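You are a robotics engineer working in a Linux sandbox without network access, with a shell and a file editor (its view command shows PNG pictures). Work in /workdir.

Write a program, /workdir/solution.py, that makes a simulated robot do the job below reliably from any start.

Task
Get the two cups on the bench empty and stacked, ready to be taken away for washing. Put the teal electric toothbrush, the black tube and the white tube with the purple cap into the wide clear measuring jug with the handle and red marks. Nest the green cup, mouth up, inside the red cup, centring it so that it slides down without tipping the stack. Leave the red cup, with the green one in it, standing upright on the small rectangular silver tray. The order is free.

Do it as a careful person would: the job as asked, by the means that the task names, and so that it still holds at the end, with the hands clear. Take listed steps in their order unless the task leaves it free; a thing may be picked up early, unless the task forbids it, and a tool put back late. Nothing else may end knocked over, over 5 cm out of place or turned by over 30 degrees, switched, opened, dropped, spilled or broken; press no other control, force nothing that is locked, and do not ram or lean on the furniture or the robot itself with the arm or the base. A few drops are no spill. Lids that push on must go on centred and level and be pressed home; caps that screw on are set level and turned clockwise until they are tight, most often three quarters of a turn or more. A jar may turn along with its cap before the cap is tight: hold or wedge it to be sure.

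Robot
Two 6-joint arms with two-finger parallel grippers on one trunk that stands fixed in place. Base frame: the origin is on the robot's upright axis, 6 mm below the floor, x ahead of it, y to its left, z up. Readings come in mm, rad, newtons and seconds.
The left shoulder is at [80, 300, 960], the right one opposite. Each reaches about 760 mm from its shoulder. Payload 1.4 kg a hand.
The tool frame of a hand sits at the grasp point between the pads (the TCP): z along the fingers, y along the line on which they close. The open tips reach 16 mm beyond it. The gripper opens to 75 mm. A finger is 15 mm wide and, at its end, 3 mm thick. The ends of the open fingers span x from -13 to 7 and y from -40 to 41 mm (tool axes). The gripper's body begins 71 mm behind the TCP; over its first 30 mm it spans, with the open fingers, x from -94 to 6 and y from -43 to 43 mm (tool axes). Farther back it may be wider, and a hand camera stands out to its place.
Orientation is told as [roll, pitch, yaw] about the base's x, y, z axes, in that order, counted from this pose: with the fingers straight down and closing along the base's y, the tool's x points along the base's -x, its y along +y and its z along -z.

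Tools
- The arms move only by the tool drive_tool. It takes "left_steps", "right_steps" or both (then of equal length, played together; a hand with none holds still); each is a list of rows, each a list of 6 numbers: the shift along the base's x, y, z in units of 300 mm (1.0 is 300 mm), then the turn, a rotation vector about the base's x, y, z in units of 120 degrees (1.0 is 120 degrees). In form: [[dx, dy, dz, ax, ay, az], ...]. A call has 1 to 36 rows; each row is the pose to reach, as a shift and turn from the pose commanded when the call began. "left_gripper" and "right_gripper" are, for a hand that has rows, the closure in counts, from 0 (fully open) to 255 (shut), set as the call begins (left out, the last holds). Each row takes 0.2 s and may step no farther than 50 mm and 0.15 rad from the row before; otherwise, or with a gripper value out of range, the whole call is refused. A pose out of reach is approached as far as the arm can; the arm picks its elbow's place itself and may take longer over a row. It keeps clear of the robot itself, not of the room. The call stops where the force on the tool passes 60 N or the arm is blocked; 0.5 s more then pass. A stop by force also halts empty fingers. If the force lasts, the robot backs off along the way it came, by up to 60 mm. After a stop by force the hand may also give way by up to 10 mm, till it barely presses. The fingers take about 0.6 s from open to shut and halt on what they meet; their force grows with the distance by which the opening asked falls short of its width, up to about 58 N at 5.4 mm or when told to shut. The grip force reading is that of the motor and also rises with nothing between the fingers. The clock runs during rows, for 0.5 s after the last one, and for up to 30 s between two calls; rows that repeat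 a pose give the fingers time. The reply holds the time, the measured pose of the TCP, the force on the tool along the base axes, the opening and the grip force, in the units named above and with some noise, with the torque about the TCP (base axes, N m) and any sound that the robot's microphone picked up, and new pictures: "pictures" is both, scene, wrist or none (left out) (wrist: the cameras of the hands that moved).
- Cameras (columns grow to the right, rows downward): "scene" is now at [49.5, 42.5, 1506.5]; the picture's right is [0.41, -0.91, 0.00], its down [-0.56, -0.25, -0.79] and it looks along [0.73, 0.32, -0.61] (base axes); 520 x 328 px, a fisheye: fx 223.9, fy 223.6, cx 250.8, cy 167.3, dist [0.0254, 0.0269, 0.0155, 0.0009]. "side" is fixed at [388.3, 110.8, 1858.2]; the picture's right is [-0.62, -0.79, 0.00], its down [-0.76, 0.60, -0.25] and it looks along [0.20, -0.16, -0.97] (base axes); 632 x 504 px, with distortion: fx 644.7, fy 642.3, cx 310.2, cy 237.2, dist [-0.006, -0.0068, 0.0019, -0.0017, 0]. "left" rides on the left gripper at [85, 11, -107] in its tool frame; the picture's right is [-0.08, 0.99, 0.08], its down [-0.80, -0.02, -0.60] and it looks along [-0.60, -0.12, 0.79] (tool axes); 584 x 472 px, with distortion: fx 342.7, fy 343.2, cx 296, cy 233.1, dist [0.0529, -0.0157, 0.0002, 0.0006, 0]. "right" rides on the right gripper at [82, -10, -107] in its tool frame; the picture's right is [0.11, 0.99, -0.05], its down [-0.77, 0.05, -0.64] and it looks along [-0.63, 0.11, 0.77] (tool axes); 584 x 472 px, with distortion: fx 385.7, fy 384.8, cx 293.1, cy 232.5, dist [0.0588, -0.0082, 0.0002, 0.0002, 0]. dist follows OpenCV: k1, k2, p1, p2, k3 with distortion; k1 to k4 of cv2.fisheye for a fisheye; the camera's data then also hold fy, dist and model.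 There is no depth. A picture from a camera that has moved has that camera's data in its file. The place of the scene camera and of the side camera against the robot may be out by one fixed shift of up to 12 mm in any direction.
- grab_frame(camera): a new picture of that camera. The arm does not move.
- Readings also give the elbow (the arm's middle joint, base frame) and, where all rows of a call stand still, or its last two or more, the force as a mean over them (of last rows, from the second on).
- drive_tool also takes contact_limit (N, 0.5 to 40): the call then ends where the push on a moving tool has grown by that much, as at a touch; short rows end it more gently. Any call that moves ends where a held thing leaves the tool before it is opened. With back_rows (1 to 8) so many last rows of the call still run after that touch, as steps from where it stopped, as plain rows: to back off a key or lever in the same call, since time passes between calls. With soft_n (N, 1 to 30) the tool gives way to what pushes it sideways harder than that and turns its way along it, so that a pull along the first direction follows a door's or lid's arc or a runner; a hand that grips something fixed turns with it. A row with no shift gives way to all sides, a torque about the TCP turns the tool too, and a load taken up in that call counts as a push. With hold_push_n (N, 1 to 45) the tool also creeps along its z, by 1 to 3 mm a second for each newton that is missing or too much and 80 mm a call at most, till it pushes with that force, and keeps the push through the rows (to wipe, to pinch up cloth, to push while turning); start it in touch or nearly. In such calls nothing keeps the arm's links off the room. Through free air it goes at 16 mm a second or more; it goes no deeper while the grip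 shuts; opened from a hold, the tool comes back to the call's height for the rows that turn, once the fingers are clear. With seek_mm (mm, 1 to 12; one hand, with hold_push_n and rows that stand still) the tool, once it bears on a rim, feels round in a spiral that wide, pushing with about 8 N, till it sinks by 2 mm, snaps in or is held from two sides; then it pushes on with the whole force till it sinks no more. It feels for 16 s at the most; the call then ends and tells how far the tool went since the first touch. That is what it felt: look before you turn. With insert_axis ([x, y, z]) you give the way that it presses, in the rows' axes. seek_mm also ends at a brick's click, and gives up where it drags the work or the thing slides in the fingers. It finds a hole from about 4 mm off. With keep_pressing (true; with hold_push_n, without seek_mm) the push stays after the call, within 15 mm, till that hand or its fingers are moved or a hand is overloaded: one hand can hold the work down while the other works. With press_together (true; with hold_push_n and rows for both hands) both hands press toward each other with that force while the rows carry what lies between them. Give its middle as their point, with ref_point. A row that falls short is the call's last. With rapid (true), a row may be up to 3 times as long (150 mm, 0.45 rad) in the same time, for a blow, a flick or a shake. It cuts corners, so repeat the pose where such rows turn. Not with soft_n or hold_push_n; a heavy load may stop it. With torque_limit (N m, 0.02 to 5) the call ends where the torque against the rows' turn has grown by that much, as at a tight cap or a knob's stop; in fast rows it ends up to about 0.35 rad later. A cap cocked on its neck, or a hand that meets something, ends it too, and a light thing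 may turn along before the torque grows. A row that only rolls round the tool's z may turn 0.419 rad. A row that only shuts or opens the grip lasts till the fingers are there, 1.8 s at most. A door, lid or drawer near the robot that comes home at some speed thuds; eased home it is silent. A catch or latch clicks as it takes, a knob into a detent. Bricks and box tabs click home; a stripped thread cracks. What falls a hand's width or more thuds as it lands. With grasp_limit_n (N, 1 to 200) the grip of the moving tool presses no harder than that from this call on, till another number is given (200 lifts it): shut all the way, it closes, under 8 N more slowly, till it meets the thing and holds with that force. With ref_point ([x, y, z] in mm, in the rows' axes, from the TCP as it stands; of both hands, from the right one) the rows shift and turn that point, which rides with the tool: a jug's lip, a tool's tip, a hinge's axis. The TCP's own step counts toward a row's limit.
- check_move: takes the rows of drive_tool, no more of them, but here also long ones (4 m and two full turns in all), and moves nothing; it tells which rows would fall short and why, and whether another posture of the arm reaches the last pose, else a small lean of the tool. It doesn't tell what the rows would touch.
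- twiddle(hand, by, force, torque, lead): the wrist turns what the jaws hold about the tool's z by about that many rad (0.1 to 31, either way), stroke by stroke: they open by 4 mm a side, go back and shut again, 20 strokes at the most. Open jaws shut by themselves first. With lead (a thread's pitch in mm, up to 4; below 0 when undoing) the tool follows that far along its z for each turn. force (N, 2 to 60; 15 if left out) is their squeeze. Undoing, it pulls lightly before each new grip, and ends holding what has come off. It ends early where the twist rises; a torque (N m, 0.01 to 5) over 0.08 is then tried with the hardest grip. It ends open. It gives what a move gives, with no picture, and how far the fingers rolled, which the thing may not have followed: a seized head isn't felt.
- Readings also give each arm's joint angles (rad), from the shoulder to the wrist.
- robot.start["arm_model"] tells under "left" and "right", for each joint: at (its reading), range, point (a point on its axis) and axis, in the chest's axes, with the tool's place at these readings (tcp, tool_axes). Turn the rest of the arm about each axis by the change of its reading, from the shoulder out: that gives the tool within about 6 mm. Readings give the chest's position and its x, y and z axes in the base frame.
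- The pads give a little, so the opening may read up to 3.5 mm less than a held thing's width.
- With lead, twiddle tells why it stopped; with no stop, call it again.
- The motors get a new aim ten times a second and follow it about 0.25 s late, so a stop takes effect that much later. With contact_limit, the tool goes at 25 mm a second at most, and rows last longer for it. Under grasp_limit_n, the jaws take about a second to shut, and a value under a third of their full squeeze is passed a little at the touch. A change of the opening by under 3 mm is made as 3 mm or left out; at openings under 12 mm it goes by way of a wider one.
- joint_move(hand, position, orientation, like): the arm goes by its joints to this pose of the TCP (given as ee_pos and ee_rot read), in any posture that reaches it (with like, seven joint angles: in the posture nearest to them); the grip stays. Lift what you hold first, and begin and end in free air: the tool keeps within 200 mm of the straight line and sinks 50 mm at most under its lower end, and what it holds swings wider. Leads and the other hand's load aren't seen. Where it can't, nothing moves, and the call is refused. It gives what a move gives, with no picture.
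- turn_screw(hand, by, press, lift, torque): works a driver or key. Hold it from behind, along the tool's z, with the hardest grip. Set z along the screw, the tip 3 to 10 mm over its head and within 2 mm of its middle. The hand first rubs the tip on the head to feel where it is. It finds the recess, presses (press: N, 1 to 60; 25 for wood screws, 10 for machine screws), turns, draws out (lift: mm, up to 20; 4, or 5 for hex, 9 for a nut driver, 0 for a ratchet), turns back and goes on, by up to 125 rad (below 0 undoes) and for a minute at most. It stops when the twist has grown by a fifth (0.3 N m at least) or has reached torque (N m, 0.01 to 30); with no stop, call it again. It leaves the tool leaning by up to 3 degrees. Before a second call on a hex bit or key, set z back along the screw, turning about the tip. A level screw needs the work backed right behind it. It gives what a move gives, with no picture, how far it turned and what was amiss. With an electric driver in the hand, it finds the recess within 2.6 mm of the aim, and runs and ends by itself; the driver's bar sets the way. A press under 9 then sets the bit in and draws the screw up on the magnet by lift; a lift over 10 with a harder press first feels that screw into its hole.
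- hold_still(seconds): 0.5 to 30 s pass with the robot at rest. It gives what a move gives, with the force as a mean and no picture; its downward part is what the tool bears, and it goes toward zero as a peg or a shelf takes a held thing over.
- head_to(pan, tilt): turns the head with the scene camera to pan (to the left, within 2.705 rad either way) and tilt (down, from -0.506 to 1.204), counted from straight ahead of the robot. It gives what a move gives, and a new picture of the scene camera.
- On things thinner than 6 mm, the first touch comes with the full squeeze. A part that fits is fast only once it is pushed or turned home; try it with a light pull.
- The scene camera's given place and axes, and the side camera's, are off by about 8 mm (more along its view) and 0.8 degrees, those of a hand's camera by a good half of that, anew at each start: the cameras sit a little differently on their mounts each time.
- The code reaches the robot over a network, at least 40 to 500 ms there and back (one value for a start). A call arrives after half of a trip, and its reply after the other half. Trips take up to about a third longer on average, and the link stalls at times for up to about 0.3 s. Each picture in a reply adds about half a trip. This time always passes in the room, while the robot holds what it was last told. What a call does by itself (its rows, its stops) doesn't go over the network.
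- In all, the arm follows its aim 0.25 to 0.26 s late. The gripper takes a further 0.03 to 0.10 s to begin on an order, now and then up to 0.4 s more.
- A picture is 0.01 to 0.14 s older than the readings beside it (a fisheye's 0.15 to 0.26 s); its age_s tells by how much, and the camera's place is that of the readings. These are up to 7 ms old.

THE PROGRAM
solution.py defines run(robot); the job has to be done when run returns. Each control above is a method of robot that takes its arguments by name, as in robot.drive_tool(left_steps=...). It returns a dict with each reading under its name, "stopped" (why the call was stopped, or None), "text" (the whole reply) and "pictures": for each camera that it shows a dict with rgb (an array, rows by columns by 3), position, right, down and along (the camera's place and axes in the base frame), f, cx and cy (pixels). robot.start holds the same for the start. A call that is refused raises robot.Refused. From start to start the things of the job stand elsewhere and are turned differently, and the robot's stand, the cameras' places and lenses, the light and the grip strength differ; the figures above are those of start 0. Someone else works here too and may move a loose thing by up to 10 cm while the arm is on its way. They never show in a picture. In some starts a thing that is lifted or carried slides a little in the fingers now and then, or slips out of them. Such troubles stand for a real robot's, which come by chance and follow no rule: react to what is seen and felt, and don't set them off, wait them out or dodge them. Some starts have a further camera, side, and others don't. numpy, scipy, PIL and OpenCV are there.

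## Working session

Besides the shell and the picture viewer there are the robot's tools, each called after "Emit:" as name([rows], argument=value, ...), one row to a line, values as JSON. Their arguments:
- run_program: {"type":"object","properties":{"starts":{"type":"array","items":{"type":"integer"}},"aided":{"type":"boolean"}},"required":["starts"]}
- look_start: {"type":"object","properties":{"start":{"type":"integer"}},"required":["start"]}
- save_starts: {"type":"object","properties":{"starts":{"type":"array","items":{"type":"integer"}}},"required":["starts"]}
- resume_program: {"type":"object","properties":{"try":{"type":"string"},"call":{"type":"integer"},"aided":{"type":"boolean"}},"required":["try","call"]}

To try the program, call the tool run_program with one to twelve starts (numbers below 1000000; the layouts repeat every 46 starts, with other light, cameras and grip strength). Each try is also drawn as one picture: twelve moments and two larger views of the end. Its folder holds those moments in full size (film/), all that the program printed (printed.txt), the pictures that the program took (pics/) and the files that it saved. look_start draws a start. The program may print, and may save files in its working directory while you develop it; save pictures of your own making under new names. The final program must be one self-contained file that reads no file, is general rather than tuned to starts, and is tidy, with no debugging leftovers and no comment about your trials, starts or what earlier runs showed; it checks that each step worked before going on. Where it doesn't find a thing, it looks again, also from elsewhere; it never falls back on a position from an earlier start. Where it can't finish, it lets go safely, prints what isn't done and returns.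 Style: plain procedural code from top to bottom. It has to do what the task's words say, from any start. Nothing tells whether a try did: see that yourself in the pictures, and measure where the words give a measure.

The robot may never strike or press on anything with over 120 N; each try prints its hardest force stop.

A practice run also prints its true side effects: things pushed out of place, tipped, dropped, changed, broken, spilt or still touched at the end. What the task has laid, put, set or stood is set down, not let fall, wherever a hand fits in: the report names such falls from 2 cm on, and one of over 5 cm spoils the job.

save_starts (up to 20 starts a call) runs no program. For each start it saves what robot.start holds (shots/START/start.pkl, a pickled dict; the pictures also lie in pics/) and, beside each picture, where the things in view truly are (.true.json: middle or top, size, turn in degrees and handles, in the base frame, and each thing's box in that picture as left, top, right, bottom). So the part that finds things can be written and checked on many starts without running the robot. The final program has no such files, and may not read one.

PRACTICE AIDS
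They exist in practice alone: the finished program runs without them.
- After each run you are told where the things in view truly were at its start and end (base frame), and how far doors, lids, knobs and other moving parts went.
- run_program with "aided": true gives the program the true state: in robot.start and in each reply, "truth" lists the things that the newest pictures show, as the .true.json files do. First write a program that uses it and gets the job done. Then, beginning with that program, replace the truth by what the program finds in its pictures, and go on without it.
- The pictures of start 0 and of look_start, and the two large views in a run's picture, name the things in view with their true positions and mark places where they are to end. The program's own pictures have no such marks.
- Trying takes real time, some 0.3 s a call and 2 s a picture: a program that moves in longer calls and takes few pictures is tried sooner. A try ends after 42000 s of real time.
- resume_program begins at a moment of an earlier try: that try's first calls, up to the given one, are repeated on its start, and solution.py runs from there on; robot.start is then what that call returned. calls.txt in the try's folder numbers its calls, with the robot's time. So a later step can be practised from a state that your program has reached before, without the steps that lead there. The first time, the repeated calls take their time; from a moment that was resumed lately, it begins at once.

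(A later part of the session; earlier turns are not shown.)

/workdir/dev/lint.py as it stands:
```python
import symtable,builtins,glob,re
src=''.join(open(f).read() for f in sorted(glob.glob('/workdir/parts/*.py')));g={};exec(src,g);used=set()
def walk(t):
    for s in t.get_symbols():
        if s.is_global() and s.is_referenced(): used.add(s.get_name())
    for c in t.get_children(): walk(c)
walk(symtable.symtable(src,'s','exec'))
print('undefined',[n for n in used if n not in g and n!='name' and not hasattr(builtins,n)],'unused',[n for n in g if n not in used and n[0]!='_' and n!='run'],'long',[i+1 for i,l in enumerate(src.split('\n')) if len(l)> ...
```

```bash
cd /workdir && cat parts/3_pictures.py parts/4_find.py
```

```text
# ---------------------------------------------------------------- pictures

def make_view(hand, picture):
    """A hand camera's picture, with the state of both arms when it was taken."""
    told = shift(picture["position"])
    told[:3, :3] = Rotation.from_matrix(np.array([picture[k] for k in ("right", "down", "along")]).T).as_matrix()
    return {"hand": hand, "rgb": np.ascontiguousarray(picture["rgb"], np.uint8),
            "lens": np.array([[picture["f"], 0, picture["cx"]], [0, picture.get("fy", picture["f"]), picture["cy"]],
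                              [0, 0, 1]], float),
            "dist": np.array(picture.get("dist", np.zeros(5)), float),
            "mount": np.linalg.inv(forward(hand, arms[hand]["joints"])) @ told,
            "way": arms[hand]["way"], "arms": {h: (arm["joints"], arm["gap"]) for h, arm in arms.items()}}


def camera_pose(view):
    hand = view["hand"]
    return tool_at(hand, view["arms"][hand][0], view["way"]) @ nudged(view["mount"], arms[hand]["errors"][6:12])


def project(view, points):
    """Pixels and depths of points in the base frame."""
    x, y, depth = np.moveaxis((points - view["pose"][:3, 3]) @ view["pose"][:3, :3], -1, 0)
    x, y = x / np.maximum(depth, 5), y / np.maximum(depth, 5)
    k1, k2, p1, p2, k3 = view["dist"]
    r2 = np.minimum(x * x + y * y, 2)
    radial = 1 + r2 * (k1 + r2 * (k2 + r2 * k3)) + 2 * (p1 * y + p2 * x)
    (fx, _, cx), (_, fy, cy), _ = view["lens"]
    return np.stack([cx + fx * (x * radial + p2 * r2), cy + fy * (y * radial + p1 * r2)], -1), depth


def sample(image, pixels):
    """Image values at a two-dimensional array of pixels; zero outside the image."""
    return cv2.remap(image, pixels.astype(np.float32), None, cv2.INTER_LINEAR)


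def draw_depth(view, depth_map, pieces):
    """The depth map with these convex pieces drawn in, each at its mean depth."""
    drawn = np.full(depth_map.shape, 1e4, np.float32)
    for pixels, depth in sorted((project(view, piece) for piece in pieces), key=lambda shown: -shown[1].mean()):
        if depth.min() > 10:
            hull = cv2.convexHull(np.int32(pixels.round()))
            cv2.fillConvexPoly(drawn, hull, depth.mean())
            cv2.polylines(drawn, [hull], True, depth.mean(), 5)
    return np.minimum(depth_map, drawn)


def cover(view, name):
    """Depth map of all that may hide the named thing: the arms and the other opaque things."""
    pieces = [apply(pose, np.r_[ring(other, low[0], 16), ring(other, high[0], 16)])
              for other, pose in poses.items() if other != name and other not in CLEAR
              for low, high in zip(SECTIONS[other], SECTIONS[other][1:])]
    return draw_depth(view, view["depth"], pieces)


def in_sight(depth_map, pixels, depth):
    rows, columns = depth_map.shape
    x, y = np.moveaxis(np.int32(pixels.round()), -1, 0)
    inside = (depth > 30) & (x > 2) & (y > 2) & (x < columns - 3) & (y < rows - 3)
    return inside & (depth < depth_map[y * inside, x * inside] - 15)


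def ramp(value, low, high):
    return np.clip((value - low) / (high - low), 0, 1)


def white_balance(views):
    """Channel gains that make the brightest unclipped parts of these pictures grey."""
    pixels = np.concatenate([view["rgb"][::4, ::4].reshape(-1, 3) for view in views])
    pixels = pixels[pixels.max(1) < 250]
    white = pixels[pixels.min(1) >= np.percentile(pixels.min(1), 98)].mean(0)
    return np.float32(white.mean() / white)


def develop(view):
    """Add to a view its colour maps, its edge map and the depth map of the arms."""
    hand = view["hand"]
    image = cv2.GaussianBlur(np.float32(view["rgb"]), (0, 0), 0.7) * arms[hand]["gains"]
    hue, saturation, value = cv2.split(cv2.cvtColor(image / 255, cv2.COLOR_RGB2HSV))

    def near(middle, width):
        return ramp(np.abs((hue - middle + 180) % 360 - 180), width + 5, width - 5)

    vivid = ramp(saturation, 0.15, 0.28) * ramp(saturation * value, 0.03, 0.07)
    view["colours"] = np.uint8(255 * np.stack([
        near(357, 17) * ramp(saturation, 0.5, 0.7) * vivid, near(105, 50) * vivid, near(187, 32) * vivid,
        ramp(value, 0.42, 0.26) * ramp(saturation * value, 0.18, 0.1),
        ramp(saturation, 0.3, 0.15) * ramp(value, 0.4, 0.55), near(300, 42) * vivid], -1))

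    # Edge strength against its surroundings, with the edge's direction as a doubled angle.
    dx, dy = (cv2.Scharr(image, -1, *order, scale=1 / 32) for order in ((1, 0), (0, 1)))
    xx, xy, yy = (cv2.GaussianBlur((a * b).mean(2), (0, 0), 0.7) for a, b in ((dx, dx), (dx, dy), (dy, dy)))
    scale = cv2.dilate(xx + yy, np.ones((5, 5))) + 2 + 2 * np.percentile(xx + yy, 30)
    view["edges"] = np.stack([(xx - yy) / scale, 2 * xy / scale], -1).astype(np.float32)

    pieces = arm_pieces(hand, *view["arms"][hand])[:7] + arm_pieces(OTHER[hand], *view["arms"][OTHER[hand]])
    view["depth"] = draw_depth(view, np.full(image.shape[:2], 1e4, np.float32), pieces)
    return view


def doubled(direction):
    """Cosine and sine of twice the angle of a direction, which is the same for its opposite."""
    x, y = np.moveaxis(unit(direction), -1, 0)
    return np.stack([x * x - y * y, 2 * x * y], -1)


def add_features(view):
    """Add to a view the rays to its features, in the camera's frame, and how these look."""
    sift = cv2.SIFT_create(contrastThreshold=0.02, enable_precise_upscale=True)
    points, looks = sift.detectAndCompute(cv2.cvtColor(view["rgb"], cv2.COLOR_RGB2GRAY), None)
    if len(points) >= LEAST_MATCHES:
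        flat = cv2.undistortPoints(np.array([[point.pt] for point in points]), view["lens"], view["dist"])[:, 0]
        view.update(rays=np.c_[flat, np.ones(len(flat))], looks=np.sqrt(looks / looks.sum(1, keepdims=True)))
    return view


def match_features(views, pairs):
    """Features seen in both views of a pair: the numbers of both views, and both rays."""
    matches = [(np.zeros(0, int), np.zeros(0, int), np.zeros((0, 3)), np.zeros((0, 3)))]
    for i, j in pairs:
        if "rays" not in views[i] or "rays" not in views[j]:
            continue
        unlike = 1 - views[i]["looks"] @ views[j]["looks"].T
        best = unlike.argmin(1)
        first, second = np.partition(unlike, 1, 1)[:, :2].T
        a, b = views[i]["rays"], views[j]["rays"][best]
        mutual = unlike.min(0)[best] == first
        on_gripper = norm(a - b) < 0.006
        good = np.flatnonzero(mutual & (first < 0.6 * second) & ~on_gripper)
        if len(good) >= LEAST_MATCHES:
            agree = cv2.findEssentialMat(a[good, :2], b[good, :2], np.eye(3), cv2.RANSAC, 0.999, 0.003, 200)[1]
            good = good[np.flatnonzero(agree)]
        if len(good) >= LEAST_MATCHES:
            matches.append((np.full(len(good), i), np.full(len(good), j), unit(a[good]), unit(b[good])))
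    return [np.concatenate(column) for column in zip(*matches)]


def make_rays_meet(matches, cameras_at, count, tolerances):
    """Find so many errors, in units of their usual size, at which matched rays meet; the tolerances are in mrad."""
    first, second, first_rays, second_rays = matches

    def misses(errors):
        cameras = cameras_at(errors)
        a = np.einsum("nij,nj->ni", cameras[first, :3, :3], first_rays)
        b = np.einsum("nij,nj->ni", cameras[second, :3, :3], second_rays)
        baseline = cameras[first, :3, 3] - cameras[second, :3, 3]
        plane = np.cross(a, baseline)
        return 1000 * (plane * b).sum(1) / (np.hypot(norm(plane), norm(np.cross(b, baseline))) + 1e-9)

    guess, identity = np.zeros(count), np.eye(count)
    for tolerance in tolerances:
        miss = misses(guess)
        slopes = np.array([(misses(guess + 1e-3 * axis) - miss) / 1e-3 for axis in identity])
        for _ in range(8):
            weighted = 3 * slopes / (tolerance ** 2 + miss ** 2) ** 1.5
            step = -np.linalg.solve(weighted @ slopes.T + identity, weighted @ miss + guess)
            guess, miss = guess + step, miss + step @ slopes
    return guess, (np.abs(misses(guess)) < 3).sum()


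def calibrate(views):
    """Find the errors of joints, camera mounts and shoulders, and the true poses of the views."""
    def cameras_at(errors):
        for arm, own in zip(arms.values(), errors.reshape(2, -1)):
            arm["errors"] = arm["calibrated"] = own * ERROR_SPREAD
        return np.array([camera_pose(view) for view in views])

    matches = match_features(views, itertools.combinations(range(len(views)), 2))
    errors, meeting = make_rays_meet(matches, cameras_at, 2 * len(ERROR_SPREAD), (56, 34, 22, 14, 8, 5.5, 4, 3, 2))
    for view, pose in zip(views, cameras_at(errors)):
        view["pose"] = pose
    return meeting


def align(view):
    """Find the true pose of a view against those of the survey. That also corrects its arm for this posture."""
    arm, views = arms[view["hand"]], [view] + room["views"]

    def cameras_at(errors):
        arm["errors"] = arm["calibrated"] + errors * POSTURE_SPREAD
        return np.array([camera_pose(view)] + [other["pose"] for other in views[1:]])

    matches = match_features(views, [(0, j) for j in range(1, len(views))])
    errors, view["meeting"] = make_rays_meet(matches, cameras_at, len(POSTURE_SPREAD), (14, 7, 4, 2))
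    view["pose"] = cameras_at(errors)[0]
    return view


# ---------------------------------------------------------------- finding things

def measure_outline(name, pose, view, depth_map, reach):
    """Seek the true edge across each visible outline point, about reach mm either way.

    Gives the points, their normals, the mm to the edge, its weight, and the visible and the matching length.
    """
    points, normals, tangents, colours = outline(name, pose, view["pose"][:3, 3])
    (pixels, outward, along), depths = project(view, np.array([points, points + normals, points + tangents]))
    seen = in_sight(depth_map, pixels, depths[0])
    if seen.sum() < 6:
        return None
    outward, along, pixels, colours = (outward - pixels)[seen], (along - pixels)[seen], pixels[seen], colours[seen]
    pixel = 1 / np.median(norm(outward))
    reach = max(reach, 1.3 * pixel)
    offsets = np.linspace(-2.5, 2.5, 2 * int(3.5 * reach / pixel) + 1) * reach
    line = pixels[:, None] + offsets[:, None] * outward[:, None]
    strength = np.maximum(-(sample(view["edges"], line) * doubled(along)[:, None]).sum(-1), 0)
    if colours[0] >= 0:
        beside = 2.5 * unit(outward)[:, None]
        within, beyond = (sample(view["colours"], line + side * beside)[np.arange(len(line)), :, colours] / 255
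                          for side in (-1, 1))
        strength *= np.sqrt((0.1 + 0.9 * within) * (1 - 0.7 * beyond))
    belief = strength ** 3 * np.exp(-0.5 * (offsets / reach) ** 2) + 1e-6
    offset = belief @ offsets / belief.sum(1)
    variance = belief @ offsets ** 2 / belief.sum(1) - offset ** 2
    length = norm(along) * pixel
    weight = np.minimum(length / 6, 1) * ramp(belief.max(1), 0, 0.3) / (variance + pixel ** 2)
    on_edge = strength[:, np.abs(offsets) <= pixel].max(1)
    return points[seen], normals[seen], offset, weight, length.sum(), length @ on_edge


def fit(name, start, views, freedom, reach=6.0):
    """Fit a thing's outline to the views. Each row of freedom is a step that it may well have taken from the start.

    Each view may be off by a small shift of its own. Gives the pose, and a score from 0 to 1.
    """
    views = [view for view in views if measure_outline(name, start, view, view["depth"], 0)]
    depth_maps = [cover(view, name) for view in views]
    count = len(freedom)
    state = np.zeros(count + 3 * len(views))
    for stage in (1, 0.8, 0.6, 0.45, 0.3, 0.2, 0.1, 0):
        pose = nudged(start, state[:count] @ freedom)
        matrix, vector, visible, matching = np.eye(len(state)), -state, 0, 0
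        for k, (view, depth_map) in enumerate(zip(views, depth_maps)):
            own, slack = slice(count + 3 * k, count + 3 * k + 3), 0.3 + distance(view["pose"], start) / 400
            found = measure_outline(name, shift(slack * state[own]) @ pose, view, depth_map, stage * reach)
            if found:
                points, normals, offset, weight, length, matched = found
                slopes = np.zeros((len(points), len(state)))
                slopes[:, :count] = np.c_[np.cross(points - pose[:3, 3], normals), normals] @ freedom.T
                slopes[:, own] = slack * normals
                matrix += slopes.T * weight @ slopes
                vector += slopes.T * weight @ offset
                visible, matching = visible + length, matching + matched
        state += np.linalg.solve(matrix, vector)
    return nudged(start, state[:count] @ freedom), matching / (visible + 40)


def resting_freedom(name, slide, lean=0.0, rise=1.5):
    """The freedom of a thing that is not held, from mm and degrees."""
    return np.diag([*np.radians([lean, lean, 2 * slide * (name in (*TUBES, TRAY))]), slide, slide, rise])


def held_freedom(pose, tool):
    """The freedom of a thing between the fingers: above all, it may swing about their pads and slide down."""
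    turns = np.r_[np.radians([[2], [8], [2]]) * tool[:3, :3].T, [0.08 * pose[:3, 2]]]
    return np.r_[np.c_[turns, np.cross(turns, pose[:3, 3] - tool[:3, 3])], np.diag([0, 0, 0, 2, 2, 5])[3:]]


def slice_evidence(views, depth_maps, grid):
    """Over a level grid of points: the mean colour maps and the mean edge, turned into the grid's plane."""
    total, count = np.zeros(grid.shape[:2] + (len(COLOURS) + 2,), np.float32), np.ones(grid.shape[:2])
    for view, depth_map in zip(views, depth_maps):
        pixels, depth = project(view, grid)
        seen = in_sight(depth_map, pixels, depth)
        edge = sample(cv2.GaussianBlur(view["edges"], (0, 0), 1), pixels)[seen]
        angle = np.arctan2(edge[:, 1], edge[:, 0]) / 2
        normal = np.c_[np.cos(angle), np.sin(angle)]
        normal = np.stack([(np.gradient(pixels, axis=k)[seen] * normal).sum(1) for k in (0, 1)], -1)
        total[seen] += np.c_[sample(view["colours"], pixels)[seen] / 255, norm(edge)[:, None] * doubled(normal)]
        count += seen
    return total / np.float32(count[..., None])


def probes(name, attitude):
    """Points of a thing so turned, each with the evidence expected there: its colours, and edges on its top."""
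    channels = np.eye(len(COLOURS) + 2)
    found = []
    if tilt(attitude) < 1 and name != BRUSH:
        rim = apply(attitude, ring(name, height(name), 32))
        edges = -doubled((np.roll(rim, 1, 0) - np.roll(rim, -1, 0))[:, :2]) @ channels[-2:]
        found += list(zip(rim, edges / len(rim)))
    if colour_at(name, 0) >= 0:
        for z in np.array([0.07, 0.35, 0.6, 0.9]) * height(name):
            colour, (length, width) = channels[colour_at(name, z)], half_axes(name, z)
            middle = (attitude @ [0, 0, z, 1])[:3]
            for side in ([1, 0, 0], [-1, 0, 0], [0, 1, 0], [0, -1, 0]):
                found.append((middle + 0.7 * width * np.array(side), colour / 16))
                found.append((middle + (length + 12) * np.array(side), -colour / 24))
    return found


def search(name, views, attitudes, area, count=4):
    """The likeliest poses of a thing in the area, with one of these attitudes (which include its height)."""
    cell, border = 2.5, 90 if tilt(attitudes[0]) > 1 else 36
    xs, ys = (np.arange(low - cell * border, high + cell * border, cell) for low, high in (area[:2], area[2:]))
    depth_maps = [cover(view, name) for view in views]
    slices = {}
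    scores = np.zeros((len(attitudes), len(xs) - 2 * border, len(ys) - 2 * border), np.float32)
    for score, attitude in zip(scores, attitudes):
        for point, expected in probes(name, attitude):
            z = round(point[2])
            if z not in slices:
                grid = np.stack(np.meshgrid(xs, ys, [z], indexing="ij"), -1)[:, :, 0]
                slices[z] = np.moveaxis(slice_evidence(views, depth_maps, grid), -1, 0).copy()
            i, j = border + np.int32(np.round(point[:2] / cell))
            for k in np.flatnonzero(expected):
                score += expected[k] * slices[z][k, i:i + score.shape[0], j:j + score.shape[1]]
    found = []
    for _ in range(count):
        k, i, j = np.unravel_index(scores.argmax(), scores.shape)
        found.append((scores[k, i, j], shift([xs[i + border], ys[j + border], 0]) @ attitudes[k]))
        scores[:, max(i - 5, 0):i + 6, max(j - 5, 0):j + 6] = -1
    return [pose for score, pose in found if score >= 0.6 * found[0][0]]


def standing(name, z):
    """The attitudes in which a thing can stand at this height."""
    step = {TRAY: 4, BLACK: 15, WHITE: 15}.get(name, 180)
    return shift([0, 0, z]) @ turn("z", np.radians(np.arange(0, 180, step)))


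def best_fit(name, starts, views, freedom):
    return max((fit(name, start, views, freedom) for start in starts), key=lambda result: result[1], default=(None, 0))


def find_handle(views):
    """The pose of the jug's handle: where, round the jug, its outline matches best."""
    depth_maps = [cover(view, HANDLE) for view in views]

    def score(pose):
        found = [measure_outline(HANDLE, pose, view, depth_map, 0) for view, depth_map in zip(views, depth_maps)]
        return sum(one[5] for one in found if one) / (200 + sum(one[4] for one in found if one))

    return max(poses[JUG] @ turn("z", np.radians(np.arange(0, 360, 1.5))) @ shift([HANDLE_REACH, 0, 0]), key=score)
```

```bash
cd /workdir && cat parts/5_plan.py parts/6_move.py
```

```text
# ---------------------------------------------------------------- planning

def skin(corners, spacing):
    """Points all over a piece that has eight corners."""
    grid = corners.reshape(2, 2, 2, 3)
    for axis in range(3):
        low, high = np.moveaxis(grid, axis, 0)
        grid = np.linspace(low, high, 1 + max(round(norm(high - low).max() / spacing), 1), axis=axis)
    outside = np.ones(grid.shape[:3], bool)
    outside[1:-1, 1:-1, 1:-1] = False
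    return grid[outside]


def hand_balls(gap):
    """The hand as small balls: their centres in the tool frame, and their radii."""
    skins = [skin(piece, spacing) for piece, spacing in zip(hand_pieces(gap), [4, 4, 9, 9] + [16] * 6)]
    return np.concatenate(skins), np.repeat([0, 0, 2, 2] + [8] * 6, [len(points) for points in skins])


def arm_balls(hand, joints):
    """Centres of the large balls that cover an arm from the hand up."""
    points, tool = chain(hand, joints + joint_error(hand, joints))
    on_hand = np.array([[-10, 0, -20], [-60, 0, -70], [60, 0, -110], [0, 0, -80], [-48, 0, -130]])
    links = [np.linspace(points[..., k + 1, :], points[..., k, :], count, False, axis=-2)
             for k, count in ((2, 2), (1, 5), (0, 4))]
    return np.concatenate([apply(tool, on_hand)] + links, -2)


def clearance(points, radii, names):
    """The least gap between a set of balls and the bench or the named things; it may be one of many sets."""
    gaps = np.minimum(points[..., 2] - room["bench"], radii + FAR)
    for name in names:
        offsets = points - (poses[name] @ [0, 0, height(name) / 2, 1])[:3]
        near = np.einsum("...i,...i", offsets, offsets) < (90 + FAR + radii) ** 2
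        gaps[near] = np.minimum(gaps[near], gap_to(name, poses[name], points[near]))
    return (gaps - radii).min(-1)


def others(name):
    return [other for other in poses if other != name]


def arm_clearance(hand, joints, other_joints):
    """For each posture of an arm, its least gap with its load to the things and to the other arm's postures."""
    arm = arms[hand]
    points, radii = hand_balls(arm["gap"])
    if arm["held"]:
        load = np.concatenate([ring(arm["held"], z, 16) for z in np.linspace(0, height(arm["held"]), 12)])
        points, radii = np.r_[points, apply(np.linalg.inv(arm["hold"]), load)], np.r_[radii, np.zeros(len(load))]
    balls = arm_balls(hand, joints)
    other_balls = arm_balls(OTHER[hand], other_joints).reshape(-1, 3)
    return np.min([clearance(apply(tool_at(hand, joints), points), radii, others(arm["held"])),
                   clearance(balls[:, 5:], ARM_RADIUS, others(arm["held"])),
                   KDTree(other_balls).query(balls)[0].min(1) - 2 * ARM_RADIUS - 15,
                   norm(balls[..., :2]).min(1) - ARM_RADIUS - TRUNK_RADIUS], 0)


def joint_line(start, end, step):
    return np.linspace(start, end, 2 + int(norm((end - start) * JOINT_LEVER) / step))


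def route(hand, goal):
    """Postures through which the arm gets to the goal with room to spare, or None."""
    start = arms[hand]["joints"]
    line = forward(hand, np.linspace(start, goal, 5))
    inward = unit(([60, 300 * HANDS[hand], 0] - line[:, :3, 3]) * [1, 1, 0])
    detours = inverse(hand, np.array([shift(up * UP + back * inward) @ line
                                      for up in (0, 40, 90, 150, 220) for back in (0, 50, 110, 190)]))
    nodes = np.r_[[start, goal], detours[joint_room(detours) > 0.04]]
    costs = 60 + norm((nodes[:, None] - nodes) * JOINT_LEVER)
    least = min(arm_clearance(hand, start[None], arms[OTHER[hand]]["joints"])[0] - 2, 0)
    checked = set()
    while len(checked) < 1500:
        totals, following = dijkstra(costs, indices=1, return_predecessors=True)
        if totals[0] > 1e5:
            break
        path = [0]
        while path[-1] != 1:
            path.append(following[path[-1]])
        legs = set(zip(path, path[1:])) - checked
        if not legs:
            return nodes[path[1:]]
        for i, j in legs:
            gaps = arm_clearance(hand, joint_line(nodes[i], nodes[j], 15)[1:], arms[OTHER[hand]]["joints"])
            blocked = gaps.min() < (least if i == 0 else 0)
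            costs[i, j] = costs[j, i] = costs[i, j] + 400 * (ramp(gaps, 35, 0) ** 3).sum() + 1e5 * blocked
            checked |= {(i, j), (j, i)}
    return None


def viewpoints(hand, point, other_joints, eyes, count):
    """Postures from which an arm sees the point well, from other sides than these eyes do."""
    heading, pitch, roll, reach = np.array(list(itertools.product(
        range(-120, 121, 12), range(30, 80, 12), range(0, 360, 30), (230, 280, 340, 410, 490, 580, 680)))).T
    cameras = shift(point) @ pointing(heading, pitch, roll) @ shift(-reach[:, None] * UP) @ turn("x", -PAST_FINGERS)
    joints = joints_for(hand, cameras @ np.linalg.inv(arms[hand]["mount"]))
    balls = arm_balls(hand, joints)[:, :7]
    usable = (joint_room(joints) > 0.08) & (balls[..., 2].min(1) > room["bench"] + 170)
    usable &= (np.abs(balls[..., 1]).max(1) < 520) & (balls[..., 0].min(1) > 180)
    joints, places = joints[usable], cameras[usable, :3, 3]
    sight = np.linspace(point + 80 * unit(places - point), places, 14, axis=1)
    past_arm = KDTree(arm_balls(OTHER[hand], other_joints[-1])).query(sight)[0].min(1) - ARM_RADIUS
    costs = (100 * ramp(arm_clearance(hand, joints, other_joints), 45, 0)
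             + ramp(clearance(sight, 0, [name for name in poses if name not in CLEAR]), 25, 0) + ramp(past_arm, 25, 0))

    def knowledge(eye):
        ray = unit(eye - point)
        return (np.eye(3) - ray[..., None] * ray[..., None, :]) / norm(eye - point)[..., None, None] ** 2

    known = sum((knowledge(eye) for eye in eyes), np.eye(3) / 1500 ** 2)
    chosen = [arms[hand]["joints"]]
    for _ in range(count):
        doubt = np.trace(np.linalg.inv(known + knowledge(places)), axis1=1, axis2=2)
        best = np.argmin(costs + np.log(doubt) + 0.05 * norm(joints - chosen[-1]))
        chosen.append(joints[best])
        known += knowledge(places[best])
        costs += ramp(norm(unit(places - point) - unit(places[best] - point)), 0.6, 0.1)
    return chosen[1:]


def holds(name):
    """Ways to hold a thing: the tool's pose in its frame, the width between the fingers, and a cost."""
    found = []
    for pitch in range(30, 76 if name in CUPS else 101, 5):
        sine, cosine = np.sin(np.radians(pitch)), np.cos(np.radians(pitch))
        if name in CUPS:
            # The inner finger spans a chord of the rim; the outer one meets the wall at the chord's middle.
            radius = half_axes(name, height(name))[0]
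            taper = (radius - SECTIONS[name][1][1]) / height(name)
            depth = min(PINCH_DEPTH[name], 40 * cosine / sine)
            chord = 10 * cosine + depth * sine / cosine
            width = WALL + chord ** 2 / (8 * radius)
            ahead, z = chord / 2 - 16 * sine - 6 * cosine, height(name) - depth + 4 * sine + 16 * cosine
            found += [(shift([ahead, side * (radius - width / 2), z]) @ turn("x", -side * taper) @ pointing(0, pitch),
                       width, (max(pitch - 50, 0) / 12) ** 2) for side in (1, -1)]
        else:
            for z, cost in GRIP_HEIGHTS[name].items():
                length, width = half_axes(name, z)
                if name == BRUSH and (BRUSH_HEAD - z) * (sine - cosine) < 22:
                    cost += 5  # the fingers would touch its head
                at_tips = half_axes(name, z - 16 * max(cosine, 0) - 4 * sine)[1]
                found.append((shift(z * UP) @ pointing(0, pitch), 2 * at_tips, cost))
                if length > width:
                    found.append((shift(z * UP) @ pointing(90, pitch), 2 * length, cost))
    return found


def spins(name):
    """Turns about its axis that leave a thing (nearly) alike, each with a cost."""
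    if name in TUBES:
        angles = np.array([0, -8, 8, -16, 16, -26, 26])
        return turn("z", np.radians(np.r_[angles, angles + 180])), np.tile(angles / 10, 2) ** 2
    return turn("z", np.radians(np.arange(0, 360, 8))), np.zeros(45)


def opening(width, spare):
    return min(width + spare, FULL_GAP)


def container_at(name, pose):
    """The cup, jug or tray in which the lower end of a thing with this pose is, or None."""
    ends = apply(pose, np.array([0 * UP, height(name) * UP]))
    low = ends[ends[:, 2].argmin()]
    for other in (GREEN, RED, JUG, TRAY)[{GREEN: 1, RED: 2, JUG: 3, TRAY: 4}.get(name, 0):]:
        x, y, z = apply(np.linalg.inv(poses[other]), low[None])[0]
        length, width = half_axes(other, height(other))
        within = max(abs(x) / length, abs(y) / width) if other == TRAY else np.hypot(x, y) / width
        if within < 1 and -15 < z < height(other):
            return other
    return None


def lifted(hand, name, pose):
    """A thing's pose, or each of several like ones, raised clear of what it stands in or on."""
    first = pose.reshape(-1, 4, 4)[0]
    container = container_at(name, first)
    rim = poses[container][2, 3] + height(container) if container else room["bench"] + 15
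    place = shift(pose[..., :3, 3])
    raised = shift(pose[..., :3, 3] * [1, 1, 0] + (rim + 20 + height(name) * max(-first[2, 2], 0)) * UP)
    if name == WHITE and container == JUG:
        # The hand must be steep to reach into the jug, but flatter to reach above it: so the tube goes in aslant.
        outward = turn("z", np.arctan2(first[1, 3] - 300 * HANDS[hand], first[0, 3]))
        raised = raised @ outward @ turn("y", -0.3) @ outward.T
    return raised @ np.linalg.inv(place) @ pose


def access_costs(name, hand, hold, gap, places, groups, thinning):
    """How awkward it is to hold a thing at each of these poses, with the ways back and up; infinite if it can't be."""
    tools = places @ hold
    ways = np.array([tools, tools @ STANDOFF, lifted(hand, name, places) @ hold])
    spare = joint_room(joints_for(hand, ways)).min(0)
    costs = np.where(spare > 0.015, 0.15 / np.maximum(spare, 0.015), np.inf)
    points, radii = (values[::thinning] for values in hand_balls(gap))
    ways = np.array([tools, (2 * tools + ways[1]) / 3, ways[1], (2 * tools + ways[2]) / 3])
    for names in groups:
        usable = np.isfinite(costs)
        gaps = clearance(apply(ways[:, usable], points), radii, names).min(0)
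        costs[usable] += np.where(gaps > 0.5, 12 / np.maximum(gaps, 0.5), np.inf)
    return costs


def best_access(name, hand, hold, gap, places, costs, groups):
    """The least cost of holding a thing at any of these poses, with that pose's own cost, and its number."""
    bounds = costs + access_costs(name, hand, hold, gap, places, groups, 11)
    best = (np.inf, 0)
    for some in np.array_split(np.argsort(bounds), 1 + len(bounds) // 12):
        if bounds[some[0]] < best[0] - 0.3:
            best = min(best, *zip(costs[some] + access_costs(name, hand, hold, gap, places[some], groups, 1), some))
    return best


def spots_in_jug(name):
    """Spots on the jug's floor for a thing, each with the least gap there once all that is to come is in too."""
    to_come = [name] + [other for other in CONTENTS if other != name and not is_done(other)]
    angles = np.radians(np.arange(0, 360, 12))
    spots = np.concatenate([shift(poses[JUG][:3, 3]) @ turn("z", angles) @ shift([0, reach, FLOOR[JUG]])
                            for reach in (16, 20, 24)])
    feet = spots[:, :3, 3]
    free = clearance(feet[:, None] + np.arange(30, 220, 8)[:, None] * UP, 0, set(poses) - set(to_come))
    choices = [(spot, SECTIONS[other][1][1]) for spot, other in zip(np.ix_(*[range(len(feet))] * len(to_come)), to_come)]
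    gaps = [free[spot] - radius for spot, radius in choices]
    gaps += [norm(feet[a] - feet[b]) - r - s for (a, r), (b, s) in itertools.combinations(choices, 2)]
    return spots, np.min(np.broadcast_arrays(*gaps), 0).reshape(len(feet), -1).max(1)


def goals(name):
    """Poses at which a thing may be let go so that it ends where it belongs, each with a cost."""
    if name == RED:
        along = np.arange(-24, 25, 8)
        spots, costs = poses[TRAY] @ shift(box(along, [0], [FLOOR[TRAY]])), (along / 22) ** 2
    elif name == GREEN:
        spots, costs = poses[RED] @ shift([FLOOR[RED] * UP]), np.zeros(1)
    else:
        spots, gaps = spots_in_jug(name)
        roomy = gaps > gaps.max() - 4
        spots, costs = spots[roomy], gaps.max() - gaps[roomy]
    falls = np.array(FALLS.get(name, [0]))[:, None, None]
    turns, turn_costs = spins(name)
    targets = shift(falls[..., None] * UP) @ spots[:, None] @ turns
    return targets.reshape(-1, 4, 4), ((falls / 9) ** 3 + costs[:, None] + 0.2 * turn_costs).ravel()


def is_done(name):
    pose = poses[name]
    if name in CONTENTS:
        return container_at(name, pose) == JUG
    seat = {RED: TRAY, GREEN: RED}[name]
    return container_at(name, pose) == seat and tilt(pose) < 6 and pose[2, 3] < poses[seat][2, 3] + 30


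def best_pick(name, hand, hold, width):
    """The cost of taking a thing with this hold, and the spin about its axis at which that goes best."""
    turns, costs = spins(name)
    cost, best = best_access(name, hand, hold, opening(width, GRASP_SPARE), poses[name] @ turns, costs,
                             [others(name), [name]])
    return cost, turns[best]


def best_place(name, hand, hold, width, targets, costs):
    """The cost of setting down a thing so held, and the target at which that goes best."""
    cost, best = best_access(name, hand, hold, opening(width, RELEASE_SPARE), targets, costs, [others(name)])
    return cost, targets[best]


def free_spots(name):
    """Spots on the bench, amid the things but well away from each, that are near to both arms."""
    feet = np.concatenate([apply(pose, ring(other, 0, 8)) for other, pose in poses.items() if other != HANDLE])
    spots = box(np.arange(*SEARCH_AREA[:2], 25), np.arange(*SEARCH_AREA[2:], 25), [room["bench"]])
    rims = spots[:, None] + ring(name, 0, 8)
    usable = (Delaunay(feet[:, :2]).find_simplex(rims[..., :2]) >= 0).all(1)
    for other in others(name):
        column = spots[:, None] + np.arange(5, 200, 15)[:, None] * UP
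        usable &= gap_to(other, poses[other], column).min(1) > half_axes(name, 0)[0] + 25
    spots = spots[usable]
    return spots[np.argsort(np.hypot(spots[:, 0] - 60, np.abs(spots[:, 1]) + 300))[:24]]


def stops_at(name, spots):
    """Poses in which a thing may be stood at these spots, each with a cost."""
    turns, costs = spins(name)
    return (spots[:, None] @ turns).reshape(-1, 4, 4), np.tile(costs, len(spots))


def plan_move(name):
    """The best way to bring a thing to its place, or else to a stop from which it can be brought there."""
    targets = goals(name)
    options = [(hand, hold, width) for hand in HANDS for hold, width, _ in holds(name)]
    hold_costs = np.array([cost for _ in HANDS for _, _, cost in holds(name)])
    picks = np.array([best_pick(name, *option)[0] for option in options])
    places = np.array([best_place(name, *option, *targets)[0] for option in options])
    totals, stop = hold_costs + picks + places, None
    spots = free_spots(name)
    if len(spots) and totals.min() > picks.min() + places.min() + STOP_COST:
        turns, turn_costs = spins(name)
        stops = (shift(spots[:, None]) @ standing(name, 0)[::2]).reshape(-1, 4, 4)
        there = hold_costs[:, None] + np.array([
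            access_costs(name, hand, hold, opening(width, GRASP_SPARE), stops[:, None] @ turns[turn_costs == 0],
                         [others(name)], 11).min(1) for hand, hold, width in options])
        detours = picks[:, None] + there + STOP_COST + (there + places[:, None]).min(0)
        if detours.min() < totals.min():
            totals, stop = detours.min(1), stops_at(name, stops[[detours.min(0).argmin()]])
    hand, hold, width = options[totals.argmin()]
    return {"cost": totals.min(), "hand": hand, "hold": best_pick(name, hand, hold, width)[1] @ hold, "width": width,
            "stop": stop}


# ---------------------------------------------------------------- moving

def read(reply):
    for hand, arm in arms.items():
        told = shift(reply[f"{hand}_ee_pos"])
        told[:3, :3] = Rotation.from_euler("xyz", reply[f"{hand}_ee_rot"]).as_matrix() * [-1, 1, -1]
        arm["joints"], arm["gap"] = inverse(hand, told), reply[f"{hand}_finger_gap"]
        if arm["held"]:
            poses[arm["held"]] = tool_now(hand) @ np.linalg.inv(arm["hold"])


def unload(hand):
    """Note that a hand's thing has left it, and now rests on what was below it."""
    name = arms[hand]["held"]
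    arms[hand].update(held=None, lead=LEAD)
    poses[name][2, 3] = room["bench"]
    seat = container_at(name, poses[name])
    if seat:
        poses[name][2, 3] = poses[seat][2, 3] + FLOOR[seat]


def drive(robot, hand, path, **options):
    """Send an arm through these joint readings, one to a row, and check that it got through with its load."""
    arm = arms[hand]
    for first in range(0, len(path), 36):
        rows, began = [], arm["aim"]
        for joints in path[first:first + 36]:
            for state in ("way", "push"):
                arm[state] = np.clip(arm[state] + (joints - arm["goal"]) / 0.003, -1, 1)
            lead = ((1 - arm["push"]) * arm["lead"][0] + (1 + arm["push"]) * arm["lead"][1]) / 2
            arm["goal"], arm["aim"] = joints, forward(hand, joints + lead)
            step = step_between(began, arm["aim"])
            rows.append(np.r_[step[3:] / 300, np.degrees(step[:3]) / 120].tolist())
        reply = robot.drive_tool(**{f"{hand}_steps": rows}, **options)
        read(reply)
        stopped = reply["stopped"] or ("out of reach" if "out of reach" in reply["text"] else "")
        if stopped:
            arm.update(goal=arm["joints"], aim=forward(hand, arm["joints"]))
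        for holder in HANDS:
            name = arms[holder]["held"]
            if name and (arms[holder]["gap"] < EMPTY_GAP or "left the tool" in stopped):
                unload(holder)
                unsure.add(name)
                raise Trouble(f"the {name} slipped out of the fingers")
        if stopped:
            raise Trouble(f"the {hand} arm: {stopped}")


def eased(start, end, speed):
    """Shares of the way between two postures, one to a row, with a soft start and end; speed is in mm a row."""
    count = 3 + int(1.6 * norm((end - start) * JOINT_LEVER) / speed)
    return (1 - np.cos(np.linspace(0, np.pi, count)[1:, None])) / 2


def swing(robot, hand, postures):
    """Go by the joints through these postures."""
    corners = [arms[hand]["goal"], *postures]
    speed = 24 if arms[hand]["held"] else 27
    path = [start + (end - start) * eased(start, end, speed) for start, end in zip(corners, corners[1:])]
    drive(robot, hand, [*np.concatenate(path), corners[-1], corners[-1]])


def travel(robot, hand, goal):
    """Go to a posture round whatever is in the way."""
    postures = route(hand, goal)
    if postures is None:
        raise Trouble(f"the {hand} arm finds no free way")
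    swing(robot, hand, postures)


def settle(robot, hand, tolerance=1.2):
    """Correct the command until the soft joints have got to their goal. Tells by how far they still miss it."""
    arm = arms[hand]
    point = np.linalg.inv(arm["hold"]) if arm["held"] else np.eye(4)
    for tries in itertools.count():
        off = distance(forward(hand, arm["goal"]) @ point, forward(hand, arm["joints"]) @ point)
        if off < tolerance + 0.2 * tries or tries == 6:
            return off
        miss = np.clip(arm["goal"] - arm["joints"], -0.01, 0.01)
        arm["lead"] = arm["lead"] + 0.6 * miss * [ramp(-arm["push"], -2, 1), ramp(arm["push"], -2, 1)]
        arm["push"] = np.where(np.abs(miss) * JOINT_LEVER > 0.7, np.sign(miss), arm["push"] / 2)
        drive(robot, hand, [arm["goal"]] * 3)


def straight_path(hand, tool, speed=14):
    start = tool_at(hand, arms[hand]["goal"])
    shares = eased(arms[hand]["goal"], joints_for(hand, tool), speed)
    return joints_for(hand, np.array([nudged(start, step) for step in shares * step_between(start, tool)]))


def glide(robot, hand, tool, speed=14):
    """Take the tool to this pose along a straight line."""
    path = straight_path(hand, tool, speed)
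    if joint_room(path).min() < -0.02:
        raise Trouble(f"the {hand} arm can't reach")
    drive(robot, hand, [*path, path[-1], path[-1]])


def set_fingers(robot, hand, gap, force=200):
    if abs(gap - arms[hand]["gap"]) > 2:
        counts = round(255 * (1 - gap / FULL_GAP))
        drive(robot, hand, [arms[hand]["goal"]] * 7, grasp_limit_n=force, **{f"{hand}_gripper": counts})


def draw_back(robot, hand):
    """Take an empty hand out of the tight place where it worked, and open it wide."""
    arm = arms[hand]
    tool = tool_now(hand)
    paths = [straight_path(hand, shift(up * UP) @ tool @ shift(-back * UP))
             for back, up in ((60, 0), (55, 20), (40, 40), (20, 55), (0, 60), (30, 0))]
    paths = [path for path in paths if joint_room(path[2:]).min() > -0.02]
    if paths:
        gaps = [arm_clearance(hand, path, arms[OTHER[hand]]["joints"]) for path in paths]
        drive(robot, hand, paths[np.argmin([np.exp(-gap / 5).mean() for gap in gaps])])
    points, radii = hand_balls(FULL_GAP)
    if clearance(apply(tool_now(hand), points), radii, poses) < 6:
        travel(robot, hand, posture(hand, HOME))
    set_fingers(robot, hand, FULL_GAP)
```

```bash
cd /workdir && cat parts/7_act.py; cat dev/wrap.py dev/build.sh; ls dev runs
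```

```text
# ---------------------------------------------------------------- keeping track of the things

def snap(robot, hand):
    return add_features(make_view(hand, robot.grab_frame(camera=hand)["pictures"][hand]))


def look(robot, hands=HANDS):
    return [develop(align(snap(robot, hand))) for hand in hands]


def middle(name):
    return (poses[name] @ [0, 0, height(name) / 2, 1])[:3]


def upright(name, pose):
    """The upright pose with the same middle."""
    foot = (pose @ [0, 0, height(name) / 2, 1])[:3] - height(name) / 2 * UP
    return shift(foot) @ turn("z", np.arctan2(pose[1, 0], pose[0, 0]))


def fit_resting(name, starts, views, slide):
    """Fit a thing that is not held. It is taken to stand upright unless leaning fits clearly better."""
    if name in CLEAR:
        return best_fit(name, starts, views, resting_freedom(name, slide))
    pose, score = best_fit(name, starts, views, resting_freedom(name, slide, slide))
    if tilt(pose) < 15:
        plumb, plumb_score = best_fit(name, [upright(name, pose), upright(name, starts[0])], views,
                                      resting_freedom(name, slide))
        if plumb_score > 0.85 * score:
            return plumb, plumb_score
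    return pose, score


def locate(name, views, area):
    """Seek a thing all over an area, however it may stand or lie."""
    attitudes = standing(name, room["bench"] + (5 if name in (BRUSH, BLACK) else 0))
    starts = search(name, views, attitudes, area) + ([poses[name]] if name in poses else [])
    pose, score = fit_resting(name, starts, views, 6)
    if score > SURE[name]:
        poses[name] = pose
        unsure.discard(name)
        if name == JUG:
            poses[HANDLE] = find_handle(views)


def survey(robot):
    """Calibrate the arms from a round of pictures by each, and find the bench and the things in them."""
    for named in (RAISED, HOME):
        for hand in HANDS:
            swing(robot, hand, [posture(hand, named)])
    views = []
    for hand, arm in arms.items():
        for named in SURVEY:
            swing(robot, hand, [posture(hand, named)])
            views.append(snap(robot, hand))
        swing(robot, hand, [posture(hand, HOME)])
        arm["gains"] = white_balance(views[-len(SURVEY):])
    calibrate(views)
    room["views"] = views
    for view in views:
        develop(view)
        arms[view["hand"]]["mount"] = nudged(view["mount"], arms[view["hand"]]["errors"][6:12])
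    starts = [search(RED, views[::2], standing(RED, z), SEARCH_AREA, 1)[0] for z in BENCH_HEIGHTS]
    room["bench"] = best_fit(RED, starts, views, resting_freedom(RED, 10, rise=10))[0][2, 3]
    unsure.update(THINGS)
    for name in THINGS:
        locate(name, views, SEARCH_AREA)


def watch(robot, hand, point, count, coming=(), eyes=()):
    """Bring one arm to view after view of a point, out of the way of the other arm's coming postures."""
    corners = [arms[OTHER[hand]]["joints"], *coming]
    other_joints = np.concatenate([np.linspace(a, b, 6) for a, b in zip(corners, corners[1:] + corners[-1:])])
    for joints in viewpoints(hand, point, other_joints, eyes, count + 3):
        postures = route(hand, joints) if count else None
        if postures is not None:
            swing(robot, hand, postures)
            count -= 1
            yield


def find_again(robot, name):
    """Look for a thing round where it was and then everywhere, with ever more pictures."""
    point = middle(name) if name in poses else np.array([600, 0, room["bench"] + 50])
    views = look(robot)
    for area in (np.repeat(point[:2], 2) + [-130, 130, -130, 130], SEARCH_AREA):
        for hand in HANDS:
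            if not arms[hand]["held"]:
                for _ in watch(robot, hand, point, 2, eyes=[view["pose"][:3, 3] for view in views]):
                    views += look(robot, [hand])
        check_things(views)
        for other in THINGS:
            if other in unsure:
                locate(other, views, area)
        if name not in unsure:
            return
    raise Trouble(f"the {name} can't be found")


def shown_length(name, views):
    """How much of a thing's outline these views show."""
    found = [measure_outline(name, poses[name], view, cover(view, name), 0) for view in views]
    return sum(one[4] for one in found if one)


def check_things(views, wanted=()):
    """Mark the things that are not where they were. The wanted ones must show, and their poses are refitted."""
    for name in THINGS:
        if name in unsure or name in [arm["held"] for arm in arms.values()]:
            continue
        if name in wanted or shown_length(name, views) > 300:
            pose, score = fit_resting(name, [poses[name]], views, 2.5)
            if score < SURE[name] * (1 if name in wanted else 0.85):
                unsure.add(name)
            elif name in wanted:
                if name == JUG:
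                    poses[HANDLE] = pose @ np.linalg.inv(poses[JUG]) @ poses[HANDLE]
                poses[name] = pose


def confirm(views, wanted=()):
    check_things(views, wanted)
    if unsure:
        raise Trouble("not where expected: " + ", ".join(sorted(unsure)))


def check_hold(hand, views):
    """Refit how the held thing sits in the hand."""
    arm = arms[hand]
    name, tool = arm["held"], tool_now(hand)
    for swings in ((0,), (0, -0.12, 0.12, -0.25, 0.25)):
        starts = [shift(-sunk * UP) @ tool @ turn("y", angle) @ np.linalg.inv(arm["hold"])
                  for angle in swings for sunk in (0, 10)[:len(swings)]]
        pose, score = best_fit(name, starts, views, held_freedom(poses[name], tool))
        if score > SURE[name]:
            poses[name], arm["hold"] = pose, np.linalg.inv(pose) @ tool
        if score > SURE[name] + 0.2:
            break


# ---------------------------------------------------------------- the job

def arrive(robot, hand, tools, point, count):
    """Bring a hand to the first of these tool poses, and take pictures of the point with both hands."""
    postures = joints_for(hand, np.array(tools))
    views = []
    eye = (tools[0] @ arms[hand]["mount"])[:3, 3]
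    for _ in watch(robot, OTHER[hand], point, count, [*postures, postures[0]], [eye]):
        if not views:
            confirm(look(robot, [OTHER[hand]]))
            travel(robot, hand, postures[0])
        views += look(robot, [OTHER[hand]])
    if not views:
        raise Trouble(f"the {OTHER[hand]} arm finds no place to watch from")
    return views + look(robot, [hand])


def pick_up(robot, name, plan):
    """Take hold of a thing and lift it clear."""
    hand, hold, width = plan["hand"], plan["hold"], plan["width"]
    arm = arms[hand]
    planned = poses[name] @ hold
    above = lifted(hand, name, poses[name]) @ hold
    set_fingers(robot, hand, opening(width, GRASP_SPARE))
    confirm(arrive(robot, hand, [planned @ STANDOFF, planned, above], (planned[:3, 3] + middle(name)) / 2, 2), [name])
    glide(robot, hand, poses[name] @ hold @ shift(-28 * UP))
    settle(robot, hand, 2)
    confirm(look(robot), [name])
    glide(robot, hand, poses[name] @ hold, 10)
    if settle(robot, hand) > 6:
        unsure.add(name)
        raise Trouble(f"the {hand} hand can't get at the {name}")
    set_fingers(robot, hand, 0, GRIP_FORCE[name])
    if not max(width - 25, EMPTY_GAP) < arm["gap"] < width + 15:
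        unsure.add(name)
        set_fingers(robot, hand, opening(max(width, arm["gap"]), RELEASE_SPARE))
        raise Trouble(f"the fingers missed the {name}")
    arm.update(held=name, hold=np.linalg.inv(poses[name]) @ tool_now(hand), stop=plan["stop"], lead=LEAD + LOAD_LEAD)
    glide(robot, hand, lifted(hand, name, poses[name]) @ hold)
    settle(robot, hand, 5)
    check_hold(hand, look(robot))


def choose_target(hand):
    """Where to let go of the held thing: at its planned stop or its place, or else at any free spot."""
    arm = arms[hand]
    name = arm["held"]
    for targets in (arm["stop"], goals(name), stops_at(name, shift(free_spots(name)))):
        if targets and len(targets[0]):
            cost, target = best_place(name, hand, arm["hold"], arm["gap"], *targets)
            if np.isfinite(cost):
                return target
    raise Trouble(f"the {name} can't be set down")


def put_down(robot, hand):
    """Carry the held thing over its place, line it up there by sight, set it down and draw back."""
    arm = arms[hand]
    name = arm["held"]
    target = choose_target(hand)
    seat = container_at(name, target)
    hover = lifted(hand, name, target)
    views = arrive(robot, hand, [hover @ arm["hold"], target @ arm["hold"]], hover[:3, 3] - 20 * UP, 2)
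    check_hold(hand, views)
    confirm(views, [seat] + [other for other in CONTENTS if seat == JUG and is_done(other)])
    planned, target = target, choose_target(hand)
    if distance(planned, target) > 60:
        return
    hover = lifted(hand, name, target)
    travel(robot, hand, joints_for(hand, hover @ arm["hold"]))
    for pose in (shift(-10 * UP) @ hover, nudged(hover, step_between(hover, target) / 3), shift(6 * UP) @ target):
        glide(robot, hand, pose @ arm["hold"])
        settle(robot, hand)
        views = look(robot)
        check_hold(hand, views)
        check_things(views)
        if distance(poses[name], pose) > 15 or seat in unsure:
            glide(robot, hand, hover @ arm["hold"])
            raise Trouble(f"the {name} doesn't go in")
    glide(robot, hand, shift((0 if name in FALLS else -2) * UP) @ target @ arm["hold"], 5)
    unload(hand)
    set_fingers(robot, hand, opening(arm["gap"], RELEASE_SPARE))
    draw_back(robot, hand)
    confirm(look(robot), [name])


def work(robot):
    """Do the next step of the job. Tells whether nothing is left to do."""
    for hand, arm in arms.items():
        if not arm["held"] and arm["gap"] < FULL_GAP - 3:
            draw_back(robot, hand)
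    for name in THINGS:
        if name in unsure:
            find_again(robot, name)
    for hand, arm in arms.items():
        if arm["held"]:
            put_down(robot, hand)
            return False
    to_do = [name for name in SEATS if not is_done(name)]
    if not to_do:
        return True
    plan = plan_move(to_do[0])
    if not np.isfinite(plan["cost"]):
        raise Trouble("no plan")
    pick_up(robot, to_do[0], plan)
    return False


def run(robot):
    for hand in HANDS:
        arms[hand] = {"errors": np.zeros(15), "way": np.zeros(6), "push": np.zeros(6), "lead": LEAD, "held": None}
    poses.clear()
    read(robot.start)
    for hand, arm in arms.items():
        arm.update(goal=arm["joints"], aim=forward(hand, arm["joints"]))
    survey(robot)
    troubles = 0
    for _ in range(40):
        try:
            if work(robot):
                break
        except Trouble as trouble:
            print("TROUBLE", trouble)
            troubles += 1
            if troubles > 7:
                break
    for hand in HANDS:
        travel(robot, hand, posture(hand, HOME))


# ================================================================ development wrapper
import pickle, time, traceback
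np.set_printoptions(precision=1, suppress=True, linewidth=200)
_TN={'electric toothbrush':BRUSH,'face wash tube':BLACK,'hair gel tube':WHITE,'rinse mug':GREEN,'red cup':RED,'measuring jug':JUG,'jewellery tray':TRAY}
_T={};_LOG=[]
def _keep(name,kw,r):
    _LOG.append((name,kw,{**r,'pictures':{c:{**p,'rgb':cv2.imencode('.png',np.asarray(p['rgb']))[1]} for c,p in (r.get('pictures') or {}).items()}}))
    for t in r.get('truth') or []:
        if t['name'] in _TN: _T[_TN[t['name']]]=t
class _Robot:
    def __init__(s,r): s.r=r;s.start=r.start;s.Refused=r.Refused;_keep('start',{},r.start)
    def __getattr__(s,n):
        def call(**kw):
            r=getattr(s.r,n)(**kw);_keep(n,kw,r)
            if r.get('stopped') or 'reach' in r['text']: print(len(_LOG)-1,'STOP',r.get('stopped'),[l for l in r['text'].split('\n') if 'reach' in l or 'force' in l])
            return r
        return call
def _err(n,p):
    c=(p@[0,0,height(n)/2,1])[:3];s=f'{n[:5]} {c} tilt {tilt(p):.1f}'
    if n in _T:
        t=_T[n];d=c-t['centre']
        if n==JUG: d[:2]+=14*np.array([np.cos(np.radians(t['yaw'])),np.sin(np.radians(t['yaw']))])
        s+=f" err {d-room.get('_g',0)} ttilt {t['tilt']}"
        if n in TUBES: s+=f" dyaw {(np.degrees(np.arctan2(p[1,0],p[0,0]))-t['yaw']+90)%180-90:.0f}"
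    return s
def _desc(T):
    z=T[:3,2];return f"{T[:3,3]} h{np.degrees(np.arctan2(z[1],z[0])):.0f} p{np.degrees(np.arccos(-z[2])):.0f}"
_depth=[0]
def _trace(fn,after):
    f=globals()[fn]
    def g(*a,**k):
        _depth[0]+=fn in('best_fit','fit_resting')
        try: r=f(*a,**k)
        finally: _depth[0]-=fn in('best_fit','fit_resting')
        s=after(r,*a)
        if s: print(f'{len(_LOG)-1} [{time.process_time():.0f}] {fn}',s)
        return r
    globals()[fn]=g
def _gauge(r,*a):
    if RED in _T and RED in poses and GREEN in poses: room['_g']=np.mean([middle(n)-_T[n]['centre'] for n in CUPS],0)
    return f"bench {room['bench']:.1f} gauge {room.get('_g')}"
_trace('calibrate',lambda r,v:str(r))
_trace('survey',_gauge)
for _f in('best_fit','fit_resting'): _trace(_f,lambda r,n,s,v,*a:not _depth[0] and f'{_err(n,r[0])} score {r[1]:.2f} moved {distance(r[0],s[0]):.1f} views {len(v)}')
_trace('plan_move',lambda r,n:f"======== {n} {r['hand']} cost {r['cost']:.1f} width {r['width']:.0f} {_desc(poses[n]@r['hold'])} stop {r['stop'] and r['stop'][0][0][:2,3]}")
_trace('set_fingers',lambda r,rb,h,g,*a:g<74 and f"{h} {g:.0f} -> {arms[h]['gap']} F {_LOG[-1][2][h+'_grip_force']}")
def _miss(r,rb,h,*a):
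    e=step_between(forward(h,arms[h]['goal']),forward(h,arms[h]['joints']))
    return norm(e[3:])>(6 if r is None else 2) and f"{h} miss {e[3:]} {np.degrees(e[:3])} lead {np.degrees(arms[h]['lead']-LEAD).mean(0)} F {_LOG[-1][2].get(h+'_ft_force')}"
for _f in('settle','glide','travel'): _trace(_f,_miss)
_trace('check_hold',lambda r,h,v:f"gap {arms[h]['gap']} hold {_desc(arms[h]['hold'])}")
_run=run
def run(robot):
    _T.clear();_LOG.clear();room.clear()
    import io,contextlib
    with contextlib.redirect_stdout(io.StringIO()) as out:
        try: _run(_Robot(robot))
        except Exception: print('CRASH',traceback.format_exc()[-700:].replace('\n',' | '))
    if '_REPLAY' not in globals():
        pickle.dump(_LOG,open('log.pkl','wb'));open('trace.txt','w').write(out.getvalue())
        print('\n'.join(l[:700] for l in out.getvalue().split('\n') if l and not l[0].isdigit()))
    else: print(out.getvalue())
#!/bin/bash
# build.sh [final]
cd /workdir; cat parts/*.py > solution.py; [ "$1" = final ] || cat dev/wrap.py >> solution.py; python3 -c "exec(open('solution.py').read())" && wc -l solution.py
python3 dev/lint.py
dev:
ba.py
build.sh
cal0.py
design.py
errfit.py
explore2.py
explore_base.py
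fric.py
geo.py
kin.py
lint.py
mont.py
off.py
plan_test.py
replay.py
shape2.py
show.py
sub.py
tab.py
tr.py
wrap.py
zoom.py

runs:
003_start0
004_start0
004_start1
004_start2
004_start3
005_start0
005_start1
005_start13
005_start17
005_start2
005_start24
005_start29
005_start3
005_start34
005_start4
005_start5
005_start7
006_start0
007_start0
008_start0
009_start0
010_start1
010_start2
010_start3
011_start1
011_start2
012_start2
012_start3
013_start0
013_start1
013_start2
013_start3
014_start0
014_start1
```

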